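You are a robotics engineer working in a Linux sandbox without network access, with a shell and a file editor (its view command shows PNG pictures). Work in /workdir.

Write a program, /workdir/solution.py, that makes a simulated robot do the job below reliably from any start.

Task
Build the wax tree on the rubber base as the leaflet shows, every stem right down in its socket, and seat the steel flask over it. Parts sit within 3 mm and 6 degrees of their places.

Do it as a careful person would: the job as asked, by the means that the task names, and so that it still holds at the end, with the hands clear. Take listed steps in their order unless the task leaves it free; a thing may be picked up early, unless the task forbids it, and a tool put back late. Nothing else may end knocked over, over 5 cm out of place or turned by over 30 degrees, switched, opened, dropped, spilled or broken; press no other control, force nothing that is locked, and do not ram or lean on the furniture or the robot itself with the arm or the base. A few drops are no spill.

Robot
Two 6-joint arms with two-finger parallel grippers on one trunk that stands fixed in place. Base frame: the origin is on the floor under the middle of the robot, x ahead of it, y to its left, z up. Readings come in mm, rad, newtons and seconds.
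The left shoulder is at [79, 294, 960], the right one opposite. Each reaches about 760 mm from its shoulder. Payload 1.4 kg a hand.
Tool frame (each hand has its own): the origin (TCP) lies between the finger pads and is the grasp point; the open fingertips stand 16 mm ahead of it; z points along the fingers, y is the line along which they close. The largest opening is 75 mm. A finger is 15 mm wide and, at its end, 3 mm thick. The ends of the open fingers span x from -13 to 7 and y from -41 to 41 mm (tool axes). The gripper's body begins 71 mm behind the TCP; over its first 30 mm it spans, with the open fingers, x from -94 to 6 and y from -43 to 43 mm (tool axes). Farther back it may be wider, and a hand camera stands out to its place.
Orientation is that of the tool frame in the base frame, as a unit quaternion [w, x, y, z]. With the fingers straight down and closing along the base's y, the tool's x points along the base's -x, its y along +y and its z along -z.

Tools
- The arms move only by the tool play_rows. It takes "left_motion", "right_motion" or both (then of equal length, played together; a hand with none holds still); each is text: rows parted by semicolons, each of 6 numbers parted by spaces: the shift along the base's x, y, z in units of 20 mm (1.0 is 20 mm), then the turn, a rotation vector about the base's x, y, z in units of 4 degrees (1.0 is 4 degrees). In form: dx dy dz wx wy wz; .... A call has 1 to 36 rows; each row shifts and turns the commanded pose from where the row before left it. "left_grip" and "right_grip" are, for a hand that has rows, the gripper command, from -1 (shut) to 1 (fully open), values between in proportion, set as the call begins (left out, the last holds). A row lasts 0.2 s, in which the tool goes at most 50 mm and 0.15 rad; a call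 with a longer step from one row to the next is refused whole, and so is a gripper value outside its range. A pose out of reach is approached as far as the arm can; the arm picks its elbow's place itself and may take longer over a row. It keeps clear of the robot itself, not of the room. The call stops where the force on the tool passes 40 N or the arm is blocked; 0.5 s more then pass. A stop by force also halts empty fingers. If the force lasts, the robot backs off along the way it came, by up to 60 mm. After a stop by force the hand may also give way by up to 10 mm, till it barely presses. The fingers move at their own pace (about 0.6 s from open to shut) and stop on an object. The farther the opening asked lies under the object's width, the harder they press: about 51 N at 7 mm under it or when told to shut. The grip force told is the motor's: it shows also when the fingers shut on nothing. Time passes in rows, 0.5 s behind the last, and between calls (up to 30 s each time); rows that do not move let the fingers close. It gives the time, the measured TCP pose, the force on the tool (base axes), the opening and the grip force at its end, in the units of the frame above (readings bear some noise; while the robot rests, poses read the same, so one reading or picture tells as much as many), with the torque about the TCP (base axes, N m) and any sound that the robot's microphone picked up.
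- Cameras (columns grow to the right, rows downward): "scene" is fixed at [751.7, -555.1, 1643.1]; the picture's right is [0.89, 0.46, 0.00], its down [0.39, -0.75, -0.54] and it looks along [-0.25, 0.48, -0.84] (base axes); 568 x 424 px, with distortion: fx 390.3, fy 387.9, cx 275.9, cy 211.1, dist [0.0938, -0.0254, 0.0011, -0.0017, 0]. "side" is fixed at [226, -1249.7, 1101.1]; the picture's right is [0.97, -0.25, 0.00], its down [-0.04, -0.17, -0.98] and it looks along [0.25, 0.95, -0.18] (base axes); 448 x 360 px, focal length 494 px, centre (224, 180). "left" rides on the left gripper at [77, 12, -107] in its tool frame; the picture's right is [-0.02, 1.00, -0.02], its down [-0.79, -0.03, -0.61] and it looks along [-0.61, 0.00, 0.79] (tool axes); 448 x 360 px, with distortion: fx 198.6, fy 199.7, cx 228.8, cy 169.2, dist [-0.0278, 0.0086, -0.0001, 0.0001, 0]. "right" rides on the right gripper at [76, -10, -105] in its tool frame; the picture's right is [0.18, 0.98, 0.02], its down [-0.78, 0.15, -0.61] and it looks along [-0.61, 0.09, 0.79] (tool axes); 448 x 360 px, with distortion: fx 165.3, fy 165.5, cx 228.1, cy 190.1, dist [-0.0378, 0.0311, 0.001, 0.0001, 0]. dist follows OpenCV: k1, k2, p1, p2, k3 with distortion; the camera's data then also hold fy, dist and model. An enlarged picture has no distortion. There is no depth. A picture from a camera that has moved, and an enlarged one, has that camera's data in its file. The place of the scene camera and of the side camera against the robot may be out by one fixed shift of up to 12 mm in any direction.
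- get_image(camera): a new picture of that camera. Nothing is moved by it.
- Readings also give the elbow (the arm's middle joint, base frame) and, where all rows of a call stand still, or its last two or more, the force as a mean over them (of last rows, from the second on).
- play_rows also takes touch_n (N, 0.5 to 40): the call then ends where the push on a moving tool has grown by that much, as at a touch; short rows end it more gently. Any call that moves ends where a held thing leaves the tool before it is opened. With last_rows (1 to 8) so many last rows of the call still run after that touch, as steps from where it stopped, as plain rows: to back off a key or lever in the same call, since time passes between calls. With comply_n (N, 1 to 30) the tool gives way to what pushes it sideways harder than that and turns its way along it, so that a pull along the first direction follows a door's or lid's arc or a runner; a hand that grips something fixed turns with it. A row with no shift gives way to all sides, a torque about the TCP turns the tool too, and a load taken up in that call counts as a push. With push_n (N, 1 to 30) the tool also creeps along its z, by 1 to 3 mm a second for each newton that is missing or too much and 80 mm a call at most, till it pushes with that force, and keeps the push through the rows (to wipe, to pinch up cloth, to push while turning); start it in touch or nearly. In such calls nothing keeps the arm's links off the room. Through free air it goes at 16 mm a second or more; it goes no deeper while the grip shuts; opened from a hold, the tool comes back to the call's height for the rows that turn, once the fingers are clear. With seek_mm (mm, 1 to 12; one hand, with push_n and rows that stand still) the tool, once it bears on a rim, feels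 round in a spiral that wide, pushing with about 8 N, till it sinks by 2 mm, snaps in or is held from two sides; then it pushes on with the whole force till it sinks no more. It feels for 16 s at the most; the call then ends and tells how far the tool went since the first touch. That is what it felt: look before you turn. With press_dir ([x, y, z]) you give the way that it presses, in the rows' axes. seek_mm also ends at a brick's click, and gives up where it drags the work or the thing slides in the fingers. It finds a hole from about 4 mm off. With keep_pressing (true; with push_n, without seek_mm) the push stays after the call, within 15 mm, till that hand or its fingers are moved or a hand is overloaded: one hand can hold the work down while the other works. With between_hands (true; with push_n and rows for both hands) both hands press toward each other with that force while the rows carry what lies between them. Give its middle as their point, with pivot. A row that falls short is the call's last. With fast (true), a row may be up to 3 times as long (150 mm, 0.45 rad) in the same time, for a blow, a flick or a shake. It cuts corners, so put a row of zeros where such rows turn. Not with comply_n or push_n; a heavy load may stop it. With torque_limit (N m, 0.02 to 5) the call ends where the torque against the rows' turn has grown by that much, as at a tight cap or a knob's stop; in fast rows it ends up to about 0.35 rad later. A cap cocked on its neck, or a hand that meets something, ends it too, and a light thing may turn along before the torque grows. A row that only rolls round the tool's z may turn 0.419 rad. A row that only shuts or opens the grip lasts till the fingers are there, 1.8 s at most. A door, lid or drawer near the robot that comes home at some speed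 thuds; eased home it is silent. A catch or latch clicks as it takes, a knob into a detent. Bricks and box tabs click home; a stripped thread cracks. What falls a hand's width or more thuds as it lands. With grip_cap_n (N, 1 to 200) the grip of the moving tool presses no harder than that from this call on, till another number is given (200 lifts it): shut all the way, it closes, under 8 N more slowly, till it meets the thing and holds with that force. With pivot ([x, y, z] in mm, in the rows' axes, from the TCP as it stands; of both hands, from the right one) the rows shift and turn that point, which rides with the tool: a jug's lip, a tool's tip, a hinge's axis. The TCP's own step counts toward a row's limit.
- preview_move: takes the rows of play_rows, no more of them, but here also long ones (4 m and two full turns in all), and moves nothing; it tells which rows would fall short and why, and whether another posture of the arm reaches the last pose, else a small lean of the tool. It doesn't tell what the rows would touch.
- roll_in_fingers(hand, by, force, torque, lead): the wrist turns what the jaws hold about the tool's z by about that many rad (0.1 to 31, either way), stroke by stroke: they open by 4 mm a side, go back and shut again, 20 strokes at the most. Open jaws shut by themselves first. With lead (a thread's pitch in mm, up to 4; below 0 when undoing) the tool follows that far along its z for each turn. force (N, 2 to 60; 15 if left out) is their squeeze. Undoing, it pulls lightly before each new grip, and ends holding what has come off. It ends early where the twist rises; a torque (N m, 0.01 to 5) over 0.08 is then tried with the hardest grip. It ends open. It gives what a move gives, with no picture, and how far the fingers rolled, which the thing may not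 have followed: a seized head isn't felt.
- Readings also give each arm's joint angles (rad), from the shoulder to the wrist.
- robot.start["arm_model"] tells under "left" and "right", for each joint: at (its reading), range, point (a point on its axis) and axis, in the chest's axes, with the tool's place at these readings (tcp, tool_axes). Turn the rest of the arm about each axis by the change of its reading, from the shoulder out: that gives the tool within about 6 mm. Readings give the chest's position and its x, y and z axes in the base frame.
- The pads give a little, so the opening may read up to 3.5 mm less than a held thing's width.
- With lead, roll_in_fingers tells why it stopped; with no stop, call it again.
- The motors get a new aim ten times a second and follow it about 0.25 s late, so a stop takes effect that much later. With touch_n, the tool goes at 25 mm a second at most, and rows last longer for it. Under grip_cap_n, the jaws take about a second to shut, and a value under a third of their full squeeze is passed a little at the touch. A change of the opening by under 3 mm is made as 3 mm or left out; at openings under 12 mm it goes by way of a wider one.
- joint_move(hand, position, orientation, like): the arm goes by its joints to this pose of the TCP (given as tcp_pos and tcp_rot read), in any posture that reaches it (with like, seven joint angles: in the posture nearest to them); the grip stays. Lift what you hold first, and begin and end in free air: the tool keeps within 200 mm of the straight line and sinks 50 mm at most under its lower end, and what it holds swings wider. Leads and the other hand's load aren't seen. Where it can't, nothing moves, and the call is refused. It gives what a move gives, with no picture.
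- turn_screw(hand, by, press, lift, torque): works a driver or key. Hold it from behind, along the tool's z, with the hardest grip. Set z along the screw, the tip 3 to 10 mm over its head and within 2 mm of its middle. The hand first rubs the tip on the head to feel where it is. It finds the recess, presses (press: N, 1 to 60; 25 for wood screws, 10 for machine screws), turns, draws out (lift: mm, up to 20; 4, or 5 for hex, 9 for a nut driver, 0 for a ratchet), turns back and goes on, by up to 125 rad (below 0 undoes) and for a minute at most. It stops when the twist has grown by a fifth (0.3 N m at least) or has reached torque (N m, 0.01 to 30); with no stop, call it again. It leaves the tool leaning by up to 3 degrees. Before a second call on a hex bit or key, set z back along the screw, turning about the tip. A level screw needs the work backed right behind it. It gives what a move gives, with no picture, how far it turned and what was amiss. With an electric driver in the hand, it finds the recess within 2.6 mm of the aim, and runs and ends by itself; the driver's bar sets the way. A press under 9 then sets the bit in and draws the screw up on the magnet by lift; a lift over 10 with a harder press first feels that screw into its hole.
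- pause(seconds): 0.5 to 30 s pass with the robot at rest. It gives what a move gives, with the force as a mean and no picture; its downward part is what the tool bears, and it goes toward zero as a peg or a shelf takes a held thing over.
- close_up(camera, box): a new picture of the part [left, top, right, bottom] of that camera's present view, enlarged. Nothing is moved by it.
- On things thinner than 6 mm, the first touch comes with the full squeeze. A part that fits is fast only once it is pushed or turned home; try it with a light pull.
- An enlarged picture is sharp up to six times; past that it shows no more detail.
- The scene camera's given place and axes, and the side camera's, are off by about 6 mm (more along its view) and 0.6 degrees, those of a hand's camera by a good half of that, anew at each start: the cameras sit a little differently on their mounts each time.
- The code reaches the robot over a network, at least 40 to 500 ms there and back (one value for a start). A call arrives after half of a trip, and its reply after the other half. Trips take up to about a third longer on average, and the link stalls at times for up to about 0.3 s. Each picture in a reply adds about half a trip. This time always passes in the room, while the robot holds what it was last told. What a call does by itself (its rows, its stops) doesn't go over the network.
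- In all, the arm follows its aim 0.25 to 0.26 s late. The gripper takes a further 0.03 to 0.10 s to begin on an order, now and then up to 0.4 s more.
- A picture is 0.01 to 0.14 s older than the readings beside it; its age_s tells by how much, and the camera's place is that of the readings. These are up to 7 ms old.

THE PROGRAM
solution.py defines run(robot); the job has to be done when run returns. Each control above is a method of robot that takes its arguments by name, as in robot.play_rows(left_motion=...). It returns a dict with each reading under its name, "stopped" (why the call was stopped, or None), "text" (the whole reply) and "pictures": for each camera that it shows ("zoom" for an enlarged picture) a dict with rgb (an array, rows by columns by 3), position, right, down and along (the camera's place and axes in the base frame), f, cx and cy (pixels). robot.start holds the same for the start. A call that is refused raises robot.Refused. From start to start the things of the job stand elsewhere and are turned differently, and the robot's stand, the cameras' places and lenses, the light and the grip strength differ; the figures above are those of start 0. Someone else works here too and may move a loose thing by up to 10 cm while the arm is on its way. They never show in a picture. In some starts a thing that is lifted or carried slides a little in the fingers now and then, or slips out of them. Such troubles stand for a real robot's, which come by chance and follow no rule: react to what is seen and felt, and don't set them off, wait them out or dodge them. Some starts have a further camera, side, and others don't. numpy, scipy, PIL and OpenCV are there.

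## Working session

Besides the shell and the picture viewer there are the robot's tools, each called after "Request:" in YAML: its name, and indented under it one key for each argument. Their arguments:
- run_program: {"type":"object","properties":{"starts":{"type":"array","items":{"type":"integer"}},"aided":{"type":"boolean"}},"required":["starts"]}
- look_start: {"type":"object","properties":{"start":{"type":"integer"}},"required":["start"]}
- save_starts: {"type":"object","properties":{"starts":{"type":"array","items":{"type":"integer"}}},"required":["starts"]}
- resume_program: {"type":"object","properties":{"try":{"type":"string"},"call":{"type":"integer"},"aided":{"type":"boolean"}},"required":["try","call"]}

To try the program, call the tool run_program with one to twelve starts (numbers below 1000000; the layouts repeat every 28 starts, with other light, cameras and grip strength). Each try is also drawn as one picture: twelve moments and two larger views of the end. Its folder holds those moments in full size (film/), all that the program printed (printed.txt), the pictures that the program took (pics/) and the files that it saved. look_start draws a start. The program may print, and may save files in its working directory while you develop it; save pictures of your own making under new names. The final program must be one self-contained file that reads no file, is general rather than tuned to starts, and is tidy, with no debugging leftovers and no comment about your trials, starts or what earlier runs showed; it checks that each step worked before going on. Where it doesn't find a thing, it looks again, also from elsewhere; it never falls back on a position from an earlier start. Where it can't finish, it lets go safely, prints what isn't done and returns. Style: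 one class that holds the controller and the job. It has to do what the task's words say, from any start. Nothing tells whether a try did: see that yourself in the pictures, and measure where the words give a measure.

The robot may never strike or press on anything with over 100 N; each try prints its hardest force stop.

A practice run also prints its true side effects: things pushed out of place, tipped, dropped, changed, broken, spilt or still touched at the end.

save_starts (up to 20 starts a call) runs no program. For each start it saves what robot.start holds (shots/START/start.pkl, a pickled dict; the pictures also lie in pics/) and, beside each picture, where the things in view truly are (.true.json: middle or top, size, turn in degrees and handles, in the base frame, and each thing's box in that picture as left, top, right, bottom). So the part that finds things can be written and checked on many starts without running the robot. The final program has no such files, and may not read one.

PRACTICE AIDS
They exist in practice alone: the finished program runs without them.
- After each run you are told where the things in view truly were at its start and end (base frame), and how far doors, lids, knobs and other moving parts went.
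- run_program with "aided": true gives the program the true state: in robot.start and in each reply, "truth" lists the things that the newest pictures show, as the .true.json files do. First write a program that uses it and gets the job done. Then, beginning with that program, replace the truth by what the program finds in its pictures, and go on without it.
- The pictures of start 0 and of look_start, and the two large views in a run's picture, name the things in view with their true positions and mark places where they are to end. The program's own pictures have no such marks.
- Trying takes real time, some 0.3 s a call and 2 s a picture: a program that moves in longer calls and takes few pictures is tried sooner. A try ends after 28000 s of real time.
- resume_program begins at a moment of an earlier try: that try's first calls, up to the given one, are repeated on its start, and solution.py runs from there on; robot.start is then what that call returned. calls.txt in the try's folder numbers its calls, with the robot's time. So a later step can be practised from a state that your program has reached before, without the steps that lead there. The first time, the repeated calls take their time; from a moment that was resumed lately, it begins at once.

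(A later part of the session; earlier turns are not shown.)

```bash
cd /workdir && ls && wc -l src/*.py dev/*.py && cat mk.sh lg.sh
```

```text
__pycache__
data
dev
lg.sh
mk.sh
pics
runs
shots
solution.py
src
start0
v
   151 src/a_geom.py
   142 src/b_kinds.py
   242 src/c_vision.py
   268 src/d_arm.py
   130 src/e_belief.py
   210 src/f_look.py
   140 src/g_move.py
   198 src/h_hand.py
   126 src/i_plan.py
    73 src/j_job.py
    22 dev/a1.py
    25 dev/a2.py
    15 dev/crop.py
    71 dev/debug.py
    32 dev/e1.py
    30 dev/e2.py
    28 dev/e3.py
    44 dev/e4.py
    21 dev/e5.py
    31 dev/e6.py
     6 dev/ed.py
    33 dev/fake.py
    15 dev/fdraw.py
    30 dev/ffit.py
    14 dev/film.py
    10 dev/flfit.py
    25 dev/g1.py
    12 dev/g2.py
    12 dev/g3.py
    17 dev/g4.py
    43 dev/gfit.py
    14 dev/kerr.py
    45 dev/kin.py
    16 dev/lib.py
    22 dev/m1.py
     2 dev/m2.py
    11 dev/m3.py
    15 dev/mont.py
     8 dev/p1.py
    35 dev/rfit.py
    27 dev/shapes_p.py
    25 dev/stats.py
    15 dev/t1.py
    24 dev/t2.py
     7 dev/t3.py
     5 dev/x1.py
    27 dev/x2.py
    34 dev/x3.py
    18 dev/x4.py
    24 dev/x5.py
    12 dev/xs.py
  2602 total
#!/bin/sh
cat src/[a-y]_*.py dev/debug.py dev/$1.py > solution.py && python3 -m py_compile solution.py
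#!/bin/sh
# lg.sh RUN [from to] : log without measurement lines (or with, in a call range)
d=$(ls -d runs/*$1 | tail -1)
if [ -z "$2" ]; then grep -v '^    ' $d/log.txt; else awk -v a=$2 -v b=$3 'match($0,/\[[0-9]+\]/){n=substr($0,RSTART+1,RLENGTH-2)+0} n>=a&&n<=b' $d/log.txt; fi | sed 's/  */ /g; s/\[ /[/g; s/\.\([] ]\)/\1/g' | cut -c1-170
```

```bash
cd /workdir && cat src/a_geom.py src/b_kinds.py
```

```text
import contextlib
import functools
import itertools
import types

import cv2
import numpy as np
from scipy.linalg import block_diag
from scipy.optimize import linear_sum_assignment
from scipy.spatial import KDTree
from scipy.spatial.transform import Rotation

DEG = np.pi / 180
X, Y, Z = np.eye(3)
Record = type("Record", (types.SimpleNamespace,), {"__eq__": object.__eq__, "__hash__": object.__hash__})


# ---------------------------------------------------------------- rigid motions

def unit(v):
    return v / np.maximum(np.linalg.norm(v, axis=-1, keepdims=True), 1e-12)


def skew(v):
    return np.array([[0, -v[2], v[1]], [v[2], 0, -v[0]], [-v[1], v[0], 0]])


def pose(R=np.eye(3), p=(0, 0, 0)):
    T = np.eye(4)
    T[:3, :3], T[:3, 3] = R, p
    return T


def shift(p):
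    return pose(p=p)


def turn(w):
    """The pose that turns by a rotation vector."""
    return pose(cv2.Rodrigues(np.array(w, float))[0])


def rotvec(T):
    return Rotation.from_matrix(T[..., :3, :3]).as_rotvec()


def inverse(T):
    return np.linalg.inv(T)


def apply(T, points):
    """Points moved by one pose, or by each of several poses."""
    return np.asarray(points) @ np.swapaxes(T[..., :3, :3], -1, -2) + (T[:3, 3] if T.ndim == 2 else T[:, None, :3, 3])


def nudge(T, twist):
    """T moved by a small shift and turn that are given in its own axes."""
    return T @ shift(twist[:3]) @ turn(twist[3:])


def difference(A, B):
    """The nudge that takes A to B."""
    T = inverse(A) @ B
    return np.r_[T[:3, 3], rotvec(T)]


def adjoint(T):
    R = T[:3, :3]
    return np.block([[R, skew(T[:3, 3]) @ R], [np.zeros((3, 3)), R]])


def between(A, B, share):
    """The pose that lies this share of the straight way from A to B."""
    R = turn(share * rotvec(B @ inverse(A)))[:3, :3] @ A[:3, :3]
    return pose(R, A[:3, 3] + share * (B[:3, 3] - A[:3, 3]))


def gap(A, B):
    """Distance (mm) and angle (rad) between two poses."""
    return np.linalg.norm(A[:3, 3] - B[:3, 3]), np.linalg.norm(rotvec(A @ inverse(B)))


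def spread(mm, degrees, T=np.eye(4)):
    """Covariance of a pose T from its standard deviations along and about the axes that T is given in."""
    root = np.kron(np.eye(2), T[:3, :3].T) * np.r_[np.ones(3) * mm, np.ones(3) * degrees * DEG]
    return root @ root.T


# ---------------------------------------------------------------- shapes

def loft(loops, hollow=False):
    """Closed surface through loops of points: capped, or joined end to end if hollow."""
    loops = np.asarray(loops, float)
    k, n = loops.shape[:2]
    faces = []
    for a, i in itertools.product(range(k if hollow else k - 1), range(n)):
        b, j = (a + 1) % k, (i + 1) % n
        faces += [(a * n + i, a * n + j, b * n + j), (a * n + i, b * n + j, b * n + i)]
    if not hollow:
        last = (k - 1) * n
        for i in range(1, n - 1):
            faces += [(0, i + 1, i), (last, last + i, last + i + 1)]
    points, faces = loops.reshape(-1, 3), np.array(faces)
    return points, faces if np.linalg.det(points[faces]).sum() > 0 else faces[:, ::-1]


def lathe(profile, sides, T=np.eye(4), hollow=False, oval=1.0):
    """A (radius, height) profile turned about z. With 4 sides the radius is half a square's width."""
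    angle = (np.arange(sides) + 0.5) * 2 * np.pi / sides
    circle = np.c_[np.cos(angle), oval * np.sin(angle), 0 * angle] / np.cos(np.pi / sides) ** (1 if sides == 4 else 0.5)
    return loft([apply(T, r * circle + z * Z) for r, z in profile], hollow)


def cuboid(low, high):
    corners = [(low[0], low[1]), (high[0], low[1]), (high[0], high[1]), (low[0], high[1])]
    return loft([[(x, y, z) for x, y in corners] for z in (low[2], high[2])])


def mesh(*solids):
    """Joins solids and lists each edge with its two faces."""
    starts = np.cumsum([0] + [len(points) for points, _ in solids])
    points = np.vstack([points for points, _ in solids])
    faces = np.vstack([faces + start for (_, faces), start in zip(solids, starts)])
    corners = points[faces]
    normals = unit(np.cross(corners[:, 1] - corners[:, 0], corners[:, 2] - corners[:, 0]))
    owner = {(f[i], f[(i + 1) % 3]): k for k, f in enumerate(faces.tolist()) for i in range(3)}
    edges = np.array([(a, b, k, owner[b, a]) for (a, b), k in owner.items() if a < b])
    bend = np.sum(normals[edges[:, 2]] * normals[edges[:, 3]], axis=1)
    edges, bend = edges[bend < 0.99999], bend[bend < 0.99999]
    middle = (points.min(0) + points.max(0)) / 2
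    return Record(points=points, faces=faces, normals=normals, edges=edges, sharp=bend < np.cos(38 * DEG),
                  middle=middle, radius=np.linalg.norm(points - middle, axis=1).max())


@functools.lru_cache
def studs(shape, spacing):
    """Points spread evenly over a shape's surface."""
    points = [shape.points]
    for corners in shape.points[shape.faces]:
        n = int(np.ptp(corners, axis=0).max() / spacing * 1.5) + 1
        points.append(np.array([(i, j, n - i - j) for i in range(n + 1) for j in range(n + 1 - i)]) @ corners / n)
    points = np.vstack(points)
    points = points[np.argsort(-np.linalg.norm(points - shape.middle, axis=1))]
    tree, keep = KDTree(points), np.ones(len(points), bool)
    for i, point in enumerate(points):
        if keep[i]:
            keep[tree.query_ball_point(point, 0.8 * spacing)] = False
            keep[i] = True
    return points[keep]


# ---------------------------------------------------------------- the parts (mm)

SOCKETS = [turn(k * 90 * DEG * Z) @ shift([15.11, 0, 13.64]) @ turn(35 * DEG * Y) for k in range(4)]
SOCKET_DEPTH = 8.0
HUB_HEIGHT = 34.0
BASE_HEIGHT = 22.0
SPRUE_LENGTH = 121.0
SPRUE_DEPTH = 16.0
RACK_HEIGHT = 17.0
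DISH_HEIGHT = 6.2
FINGER = np.array([(-71, -94, 26), (-66, -94.7, 26), (-52, -58.3, 25.5), (-25, -34.8, 13.7), (-10.2, -22.7, 7.7),
                   (14, -4.5, 3.2), (16, -2, 2.7)])  # at each z: the least x and the thickness


def pinches(places, width, spots, cost=0.0, rough=False):
    """Grips that close along the y of each place, coming from all round it.

    spots lists where on the pads (x, z) the place may lie, and at what cost. A rough grip
    is good for fetching a thing but not for fitting it.
    """
    return [Record(T=place @ turn(angle * DEG * Y) @ shift([-x, 0, -z]), width=width, cost=cost + extra, rough=rough)
            for place in places for angle in range(0, 360, 10) for x, z, extra in spots]


def wall_pinches(radius, height, width, spot, angles):
    return pinches([turn(a * DEG * Z) @ shift([0, radius, height]) @ turn(flip * Z) for a in angles for flip in (0, np.pi)], width, [spot])


def rest(T=np.eye(4), holder=0.0, wobble=0.3):
    """A way to lie on the bench, or to stand in a holder of some height, leaning by some degrees."""
    return Record(T=T, holder=holder, wobble=wobble, doubt=spread((15, 15, 1.5 if holder else 0.3), (wobble, wobble, 12), T))


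def define(name, colour, solids, grips, rests, spacing, folds, squeeze, catch, length=0.0):
    """A kind of part, with the ways to grip it and the ways in which it may lie on the bench.

    folds is its symmetry about z and squeeze the grip (N) that suits it. Its tip lies by length under
    its origin, and finds its way into a seat from as far off as catch.
    """
    shape = mesh(*solids)
    for way in rests:
        hidden = np.array([-np.inf, -np.inf, way.holder - way.T[2, 3] if way.holder else -np.inf])
        way.seen = Record(colour=colour, shape=mesh(*[(np.maximum(points, hidden + 0.01 * points * Z), faces) for points, faces in solids]))
    return Record(name=name, colour=colour, shape=shape, studs=studs(shape, spacing), rests=rests, squeeze=squeeze, catch=catch, tip=-length * Z,
                  twins=np.array([turn(2 * np.pi * k / folds * Z) for k in range(folds)]),
                  grips=Record(**{key: np.array([vars(grip)[key] for grip in grips]) for key in vars(grips[0])}))


def define_ring(name, colour, radius, width, rounding, head=(), head_width=0.0):
    """A ring pattern: its middle is the origin, its stem points down z, and y goes through its hole."""
    length = radius + 13
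    corners = [(radius - rounding, 1), (8.65 + rounding, 1), (8.65 + rounding, -1), (radius - rounding, -1)]
    profile = [(r + rounding * np.cos(angle), side * (width / 2 - rounding) + rounding * np.sin(angle))
               for k, (r, side) in enumerate(corners) for angle in (k + np.arange(4) / 3) * 90 * DEG]
    solids = [lathe(profile, 32, turn(90 * DEG * X), hollow=True), *head,
              lathe([(1.17, -length), (1.47, 0.3 - length), (1.47, 1 - radius)], 12)]
    grips = pinches([pose()], width, [(5, 14, 0), (10, 11, 0.2), (0, 15, 0.3), (4, 18, 0.8), (-4, 18, 1.2), (3, 21, 1.8)])
    for grip in grips if head else ():
        x, y, z = apply(inverse(grip.T), head[0][0]).T
        if np.any((np.abs(y) > width / 2) & (x < 8) & (x > np.interp(z, *FINGER.T[:2]) - 1.3) & (z < 17)):
            grip.width, grip.cost = head_width, grip.cost + 1
    for angle in range(-36, 37, 12):
        grips += pinches([turn(angle * DEG * Y) @ turn(90 * DEG * Z)], 2 * radius, [(-1.5, 12.5, 0), (1.5, 13, 0), (4.5, 13.3, 0.3)],
                         1 + (angle / 22) ** 2, rough=True)
    lean = max(head_width - width, 0) / 4 / radius
    rests = [rest(shift((width / 2 + radius * lean) * Z) @ turn((90 * DEG - lean) * X), wobble=1.5),
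             rest(shift((length + 7) * Z), RACK_HEIGHT, 2)]
    if head:
        rests.append(rest(shift(head[-1][0][:, 2].max() * Z) @ turn(np.pi * X)))
    return define(name, colour, solids, grips, rests, spacing=3, folds=2, squeeze=20, catch=1.0, length=length)


SIGNET = define_ring("signet ring", "green", 11.45, 6.1, 0.9, head_width=10.8, head=[
    lathe([(6.45, 10.27), (6.95, 10.77), (6.95, 12.95), (6.45, 13.45)], 20, oval=0.777)])
BAND = define_ring("wide band", "blue", 10.93, 7.9, 0.7)
SOLITAIRE = define_ring("solitaire", "purple", 10.35, 3.95, 0.6, head_width=6.7, head=[
    lathe([(2.95, 10.3), (3.35, 10.7), (3.35, 11.9)], 12),
    *[lathe([(0.65, 11.4), (0.65, 14.6)], 6, turn(k * 60 * DEG * Z) @ shift(2.6 * X)) for k in range(6)]])
HUB = define("hub", "red",
             [lathe([(8.05, 0), (8.05, HUB_HEIGHT), (6.0, HUB_HEIGHT), (5.15, 33.15), (5.15, 0)], 4, hollow=True),
              *[lathe([(3.57, -11), (3.57, 0), (2.45, 0), (1.6, -0.85), (1.6, -8)], 16, T) for T in SOCKETS]],
             pinches([shift(28 * Z)], 16.1, [(1, 9, 0), (1, 14, 1.5)])
             + pinches([shift(30 * Z) @ turn(a * DEG * Z) @ turn(4 * DEG * Y) for a in range(15, 90, 15)], 22, [(2, 14, 0)], 3, rough=True), [rest()],
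             spacing=3.5, folds=4, squeeze=8, catch=1.3)
SPRUE = define("sprue", "red", [lathe([(4.15, 0), (4.95, 0.8), (4.95, SPRUE_LENGTH - 1.45), (3.5, SPRUE_LENGTH)], 4)],
               [grip for z, cost in ((70, 0), (90, 0.3), (110, 0.8))
                for grip in pinches([shift(z * Z)], 9.9, [(-2, 3, 0), (1, 12, 1.5)], cost)],
               [rest(shift(8 * Z), 28, 1)], spacing=5, folds=4, squeeze=20, catch=0.9)
BASE = define("base", "black",
              [lathe([(56, 0.8), (56, 20), (53, 20), (50.5, 17.3), (50.5, DISH_HEIGHT), (22, DISH_HEIGHT), (13, BASE_HEIGHT)], 64),
               lathe([(5.05, BASE_HEIGHT - 1), (5.05, BASE_HEIGHT + 0.02)], 4)],
              wall_pinches(53.2, 16.5, 5.5, (1, 9, 0), range(0, 90, 15)), [rest()],
              spacing=7, folds=4, squeeze=200, catch=5)
FLASK = define("flask", "steel", [lathe([(50, 0), (50, 150), (48, 150), (48, 0)], 64, hollow=True)],
               wall_pinches(49, 140, 2, (-1, 5, 0), [0]), [rest()],
               spacing=10, folds=24, squeeze=200, catch=2)
TIERS = (SIGNET, BAND, SOLITAIRE)
PARTS = (BASE, FLASK, SPRUE) + 3 * (HUB,) + 4 * TIERS


def make_seat(kind, parent, T, depth, clear=0.0):
    """A part's place on another. It goes in by depth, and is clear of the tree when lifted by clear."""
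    return Record(kind=kind, parent=parent, T=T, depth=depth, clear=max(clear, depth))


def sprue_seat(base):
    return make_seat(SPRUE, base, shift((BASE_HEIGHT - SPRUE_DEPTH) * Z), SPRUE_DEPTH)


def hub_seat(sprue, tier):
    height = SPRUE_DEPTH + tier * HUB_HEIGHT
    return make_seat(HUB, sprue, shift(height * Z), SPRUE_LENGTH - height)


def ring_seats(hub, kind):
    return [make_seat(kind, hub, T @ shift(-kind.tip - SOCKET_DEPTH * Z), SOCKET_DEPTH) for T in SOCKETS]


def flask_seat(base):
    return make_seat(FLASK, base, shift(DISH_HEIGHT * Z), 14, 132)


def cheapest_grip(kind, costs):
    """The best grip in a table of costs by twin and grip."""
    twin, k = np.unravel_index(costs.argmin(), costs.shape)
    return Record(T=kind.twins[twin] @ kind.grips.T[k], width=kind.grips.width[k], rough=kind.grips.rough[k])


@functools.lru_cache
def fingers(width, margin=0):
    """The two fingers at an opening, in the tool's frame, with a margin round the pads."""
    hollows = (4.8, 4.8, 2.5, 1.3, 0, 0, 0)
    return mesh(*[loft([[(x, side * (width / 2 + y), z) for x, y in ((7 + margin, inner), (7 + margin, outer), (least, outer), (least, inner))]
                        for (z, least, outer), inner in zip(FINGER + margin * np.array([1, -0.7, 0.3]), hollows)]) for side in (1, -1)])


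@functools.lru_cache
def holder(height):
    """The wood round a part that stands in a holder."""
    return mesh(cuboid((-21, -21, 0), (21, 21, height)))
```

```bash
cd /workdir && cat src/c_vision.py
```

```text
# ---------------------------------------------------------------- finding a shape's pose in a picture

GLARE = 0.25  # pixels by which a bright background eats into an outline


def lens_of(picture):
    return Record(f=picture["f"], centre=np.array([picture["cx"], picture["cy"]]) - 0.5,
                  size=np.array(picture["rgb"].shape[1::-1]))


def view_of(picture, camera, scale=1):
    view = lens_of(picture)
    view.f, view.centre, view.size = scale * view.f, scale * (view.centre + 0.5) - 0.5, scale * view.size
    view.image = cv2.GaussianBlur(cv2.resize(picture["rgb"], tuple(view.size)).astype(np.float32), (0, 0), 0.7)
    view.camera, view.tints, view.fields = camera, {}, {}
    view.rgb = cv2.resize(picture["rgb"], tuple(view.size))  # DEV
    return view


def tint(view, colour):
    """How much each pixel looks like a wax colour: above 0 where it does."""
    if colour not in view.tints:
        r, g, b = np.moveaxis(np.log(view.image + 12), 2, 0)
        view.tints[colour] = {"red": lambda: np.minimum(r - g - 0.3, r - g - 0.8 * np.abs(g - b - 0.03) - 0.24),
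                              "green": lambda: np.minimum(g - r - 0.3, 2 * (g - b)),
                              "blue": lambda: np.minimum(np.minimum(b - g - 0.12, b - r - 0.35), 2 * (g - r)),
                              "purple": lambda: np.minimum(b - g - 0.15, 2 * (r - g))}[colour]()
    return view.tints[colour]


def pixels(view, points):
    """Where points, given in the camera's frame, show in the picture."""
    return view.f * points[..., :2] / np.maximum(points[..., 2:], 1.0) + view.centre


def in_view(view, points, border=0.0):
    uv = pixels(view, points) / view.size
    return (points[..., 2] > 30) & ((uv > border) & (uv < 1 - border)).all(-1)


def rays(view, uv):
    xy = (np.atleast_2d(uv) - view.centre) / view.f
    return np.c_[xy, np.ones(len(xy))]


def first_hits(triangles, directions):
    """For each ray from the origin, one over how far along it the first triangle is met; 0 for none."""
    planes = np.cross(np.roll(triangles, -1, 1), np.roll(triangles, -2, 1))
    volume = np.sum(planes[:, 0] * triangles[:, 0], axis=1)
    facing = volume < -1e-6
    a, b, c = np.moveaxis(planes[facing] / volume[facing, None, None], 1, 0).astype(np.float32) @ directions.T.astype(np.float32)
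    return np.where((a >= 0) & (b >= 0) & (c >= 0), a + b + c, 0).max(0, initial=0)


def nearness(triangles, directions):
    """For each ray of a camera the inverse depth of the first triangle that it meets, 0 for none."""
    ahead = triangles[..., 2].min(1) > 1
    flat = triangles[..., :2] / np.maximum(triangles[..., 2:], 1)
    beside = ((flat.min(1) > directions[:, :2].max(0)) | (flat.max(1) < directions[:, :2].min(0))).any(1)
    return first_hits(triangles[~(ahead & beside)], directions)


def visible_share(points, eyes, scenery):
    """For each of many eyes, the share of some points that the scenery does not hide."""
    triangles = np.vstack([apply(item.T, item.shape.points)[item.shape.faces] for item in scenery])
    return np.mean([first_hits(triangles - point, eyes - point) < 1 for point in points], axis=0)


def occluders(scenery, eye, middle, radius, colour=None):
    """Triangles, in the frame of a camera at eye, of what shows near a ball; and whether they have this colour."""
    back = inverse(eye)
    centres = apply(back, [middle] + [item.middle for item in scenery])
    cones = np.arcsin(np.minimum(np.array([radius] + [item.radius for item in scenery]) / np.linalg.norm(centres, axis=1), 1))
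    near = np.arccos(np.clip(unit(centres) @ unit(centres[0]), -1, 1)) < cones + cones[0]
    return [(apply(back @ item.T, item.shape.points)[item.shape.faces], item.colour == colour)
            for item in itertools.compress(scenery, near[1:])]


def prop(shape, T, colour="", owner=None):
    """An item of scenery: something that may hide a thing."""
    return Record(shape=shape, T=T, colour=colour, owner=owner, middle=apply(T, shape.middle),
                  radius=shape.radius * np.linalg.norm(T[:3, 0]))


def contour(view, shape, T, others=(), creases=True, step=3.0):
    """Points along the visible edges of a shape at pose T in the camera's frame.

    others lists (triangles, has the same colour) of what else is in view. Points of the outline,
    where the colour ends, are told from those on inner edges; their normals point outwards.
    A face that is seen at a glancing angle mirrors the room, so its colour can't be counted on.
    """
    points = apply(T, shape.points)
    facing = -np.sum((shape.normals @ T[:3, :3].T) * unit(points[shape.faces[:, 0]]), axis=1)[shape.edges[:, 2:]]
    left, right = facing.T > 0
    glancing = ((facing > 0) & (facing < 0.4)).any(1) & shape.sharp
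    chosen = ((left != right) | (left & shape.sharp & (creases | glancing))) & (points[shape.edges[:, :2], 2].min(1) > 20)
    ends = np.where(left[chosen, None], shape.edges[chosen, :2], shape.edges[chosen, 1::-1])
    along = np.diff(pixels(view, points[ends]), axis=1)[:, 0]
    length = np.linalg.norm(along, axis=1)
    total = np.cumsum(length)
    marks = np.arange(step / 2, length.sum() - 1e-6, max(min(step, length.sum() / 120), 1.2, length.sum() / 900))
    index = np.searchsorted(total, marks)
    share = ((total[index] - marks) / length[index])[:, None]
    ends, glancing = ends[index], glancing[chosen][index]
    local = share * shape.points[ends[:, 0]] + (1 - share) * shape.points[ends[:, 1]]
    normal = unit(along[index][:, ::-1] * [-1, 1])
    seen = apply(T, local)
    uv = pixels(view, seen)
    keep = ((uv > 3) & (uv < view.size - 4)).all(1)
    outline = np.zeros(len(uv), bool)
    if keep.any():
        probes = rays(view, np.vstack([uv[keep] + k * normal[keep] for k in (0.3, 2.5, -2.5)]))
        limit = 1 / (seen[keep, 2] - 0.6)
        own = nearness(points[shape.faces], probes[:2 * keep.sum()]).reshape(2, -1)
        visible, free = own[0] < limit, own[1] == 0
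        for triangles, alike in others:
            near = nearness(triangles, probes).reshape(3, -1)
            visible &= near.max(0) < limit
            free &= (near[1] == 0) | (not alike)
        outline[keep] = free
        keep[keep] = visible & (free | creases | glancing[keep])
    return Record(local=local[keep], uv=uv[keep], normal=normal[keep], outline=outline[keep], glancing=glancing[keep],
                  ends=ends[keep], share=share[keep],  # DEV
                  )


def image_motion(view, T, local):
    """How the pixels of a shape's points move with a nudge of its pose: (points, 2, 6)."""
    seen = apply(T, local)
    lens = np.zeros((len(seen), 2, 3))
    lens[:, 0, 0] = lens[:, 1, 1] = 1
    lens[:, :, 2] = -seen[:, :2] / seen[:, 2:]
    sliding = (lens * (view.f / seen[:, 2, None, None])) @ T[:3, :3]
    return np.concatenate([sliding, np.cross(local[:, None], sliding)], axis=2)


def find_edges(view, colour, edge, reach):
    """For each contour point: how far along its normal the picture has that edge, and whether it has one."""
    steps = np.arange(-reach - 3, reach + 3.1, 0.5)
    grid = (edge.uv[:, None] + steps[:, None] * edge.normal[:, None]).astype(np.float32)

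    def sample(image):
        return cv2.remap(image, grid, None, cv2.INTER_CUBIC, borderMode=cv2.BORDER_REPLICATE)

    colours = sample(view.image)
    change = (colours[:, 7:-3] - colours[:, 3:-7]) / (colours[:, 5:-5].mean(2, keepdims=True) + 25)
    strength = np.linalg.norm(change, axis=2)
    worth = np.minimum(strength / 0.25, 1) * (strength > 0.05)
    if colour == "black":
        worth[edge.outline] *= change[edge.outline].sum(2) > 0.2
    elif colour != "steel":
        wax = sample(tint(view, colour))
        inside, outside = wax[:, :-10], wax[:, 10:]
        ends_here = (inside - outside > 0.06) & (outside < 0.05) & (inside > -0.3)
        may_end = (outside < 0.05) & (np.maximum.accumulate(inside, axis=1) > outside + 0.03)
        worth[edge.outline] *= np.where(edge.glancing[:, None], may_end, ends_here * np.minimum(inside - outside, 0.4))[edge.outline]
    before, here, after = strength[:, :-2], strength[:, 1:-1], strength[:, 2:]
    steps = steps[6:-6]
    worth = worth[:, 1:-1] * ((here >= before) & (here > after)) * np.exp(-0.5 * (steps / reach) ** 2)
    pick = np.arange(len(worth)), worth.argmax(1)
    curve = np.minimum(before[pick] - 2 * here[pick] + after[pick], -1e-6)
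    return steps[pick[1]] + np.clip(0.25 * (before[pick] - after[pick]) / curve, -0.3, 0.3), worth[pick] > 0


def fit_pose(view, kind, guess, doubt, others=(), twist=np.zeros(6), reaches=(9, 5, 3, 2, 1.5)):
    """Pulls a shape's edges onto those of the picture, starting from a guess with covariance doubt."""
    state = np.r_[twist, 0.0]  # the last entry is how much the lens fattens the outline
    prior = np.zeros((7, 7))
    prior[:6, :6], prior[6, 6] = doubt, 0.25 ** 2
    for reach in reaches:
        edge = contour(view, kind.shape, nudge(guess, state[:6]), others, reach <= 3 or kind.colour == "steel")
        if len(edge.uv) < 15:
            return None
        offset, found = find_edges(view, kind.colour, edge, reach)
        target = edge.uv + (offset + GLARE * edge.outline)[:, None] * edge.normal
        for width in (1.0, 0.6, 0.35, 0.3):
            T = nudge(guess, state[:6])
            slope = np.c_[np.einsum("ni,nij->nj", edge.normal, image_motion(view, T, edge.local)), edge.outline]
            miss = np.sum((target - pixels(view, apply(T, edge.local))) * edge.normal, 1) - state[6] * edge.outline
            weight = found / (1 + (miss / (width * reach)) ** 2) ** 2 / max(1.0, reach / 3) ** 2
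            weight *= np.where(edge.outline, 1.0, 0.5)
            info = slope.T @ (weight[:, None] * slope)
            state = prior @ np.linalg.solve(np.eye(7) + info @ prior, slope.T @ (weight * miss) + info @ state)
    good = found & (np.abs(miss) < 1.0)
    judged = edge.outline if edge.outline.sum() >= 15 and kind.colour != "steel" else np.ones_like(good)
    return Record(guess=guess, twist=state[:6], T=nudge(guess, state[:6]), quality=good[judged].mean(),
                  support=good.sum(), share=good.mean(),
                  edge=edge, target=target, good=good, weight=weight, miss=miss, slope=slope, bias=state[6],  # DEV
                  info=info[:6, :6] - np.outer(info[6, :6], info[6, :6]) / (info[6, 6] + 1 / prior[6, 6]))


def plain_area(view, rows, columns):
    """Mask of the area without edges in which most of some pixels lie."""
    shade = np.log(cv2.GaussianBlur(view.image, (0, 0), 2) + 15)
    slope = np.linalg.norm([cv2.Sobel(shade, cv2.CV_32F, *way) / 8 for way in ((1, 0), (0, 1))], axis=(0, 3))
    areas = cv2.connectedComponents(cv2.erode((slope < 0.014).astype(np.uint8), np.ones((7, 7))), connectivity=4)[1]
    chosen = 1 + np.bincount(areas[rows, columns], minlength=2)[1:].argmax()
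    return cv2.dilate((areas == chosen).astype(np.uint8), np.ones((13, 13)))


def edge_field(view, colour):
    """The direction of the picture's outlines at half size; for steel, as the doubled angle."""
    if colour not in view.fields:
        plain = colour in ("black", "steel")
        image = np.log(view.image.mean(2) + 20) * -4 if plain else np.clip(4 * tint(view, colour), -0.6, 0.6)
        image = cv2.GaussianBlur(cv2.resize(image, None, fx=0.5, fy=0.5, interpolation=cv2.INTER_AREA), (0, 0), 0.7)
        field = -(cv2.Sobel(image, cv2.CV_32F, 1, 0) + 1j * cv2.Sobel(image, cv2.CV_32F, 0, 1))
        if colour == "steel":
            field = field ** 2 / (np.abs(field) + 1e-6)
        field /= np.abs(field) + 0.7
        view.fields[colour] = cv2.GaussianBlur(np.dstack([field.real, field.imag]).astype(np.float32), (0, 0), 1.0)
    return view.fields[colour]


def slide_outline(view, kind, guess, doubt, others=()):
    """Slides a shape's outline over the picture; gives the best match and the nudge that explains it."""
    edge = contour(view, kind.shape, guess, others, kind.colour == "steel", step=5.0)
    if len(edge.uv) < 10:
        return -1.0, np.zeros(6)
    motion = image_motion(view, guess, edge.local).mean(0)
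    wander = motion @ doubt @ motion.T + 4 * np.eye(2)
    reach = int(min(2 * np.sqrt(wander.diagonal().max()), 130)) + 1
    direction = edge.normal @ [1, 1j]
    direction = direction ** 2 if kind.colour == "steel" else direction * edge.outline / max(edge.outline.mean(), 0.1)
    cell = (edge.uv / 2).astype(int)
    low, high = cell.min(0), cell.max(0) + 1
    template = np.zeros((*(high - low)[::-1], 2), np.float32)
    np.add.at(template, tuple((cell - low).T[::-1]), np.c_[direction.real, direction.imag] / len(cell))
    field = np.pad(edge_field(view, kind.colour), ((reach, reach + 1), (reach, reach + 1), (0, 0)))
    match = cv2.matchTemplate(field[low[1]:high[1] + 2 * reach, low[0]:high[0] + 2 * reach], template, cv2.TM_CCORR)
    moves = 2.0 * np.dstack(np.meshgrid(*[np.arange(-reach, reach + 1)] * 2)).reshape(-1, 2)
    match = match.ravel() - 0.008 * np.sum(moves @ np.linalg.inv(wander) * moves, axis=1)
    return match.max(), doubt @ motion.T @ np.linalg.solve(wander, moves[match.argmax()])


def search_pose(view, kind, guesses, doubt, others=(), tries=3):
    """The best fit of a shape among several guesses at its pose, or None."""
    slid = sorted(((*slide_outline(view, kind, T, doubt, others), T) for T in guesses), key=lambda s: -s[0])
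    fits = [fit_pose(view, kind, T, doubt, others, twist) for match, twist, T in slid[:tries] if match > 0.05]
    return max(filter(None, fits), key=lambda fit: fit.quality + fit.share, default=None)
```

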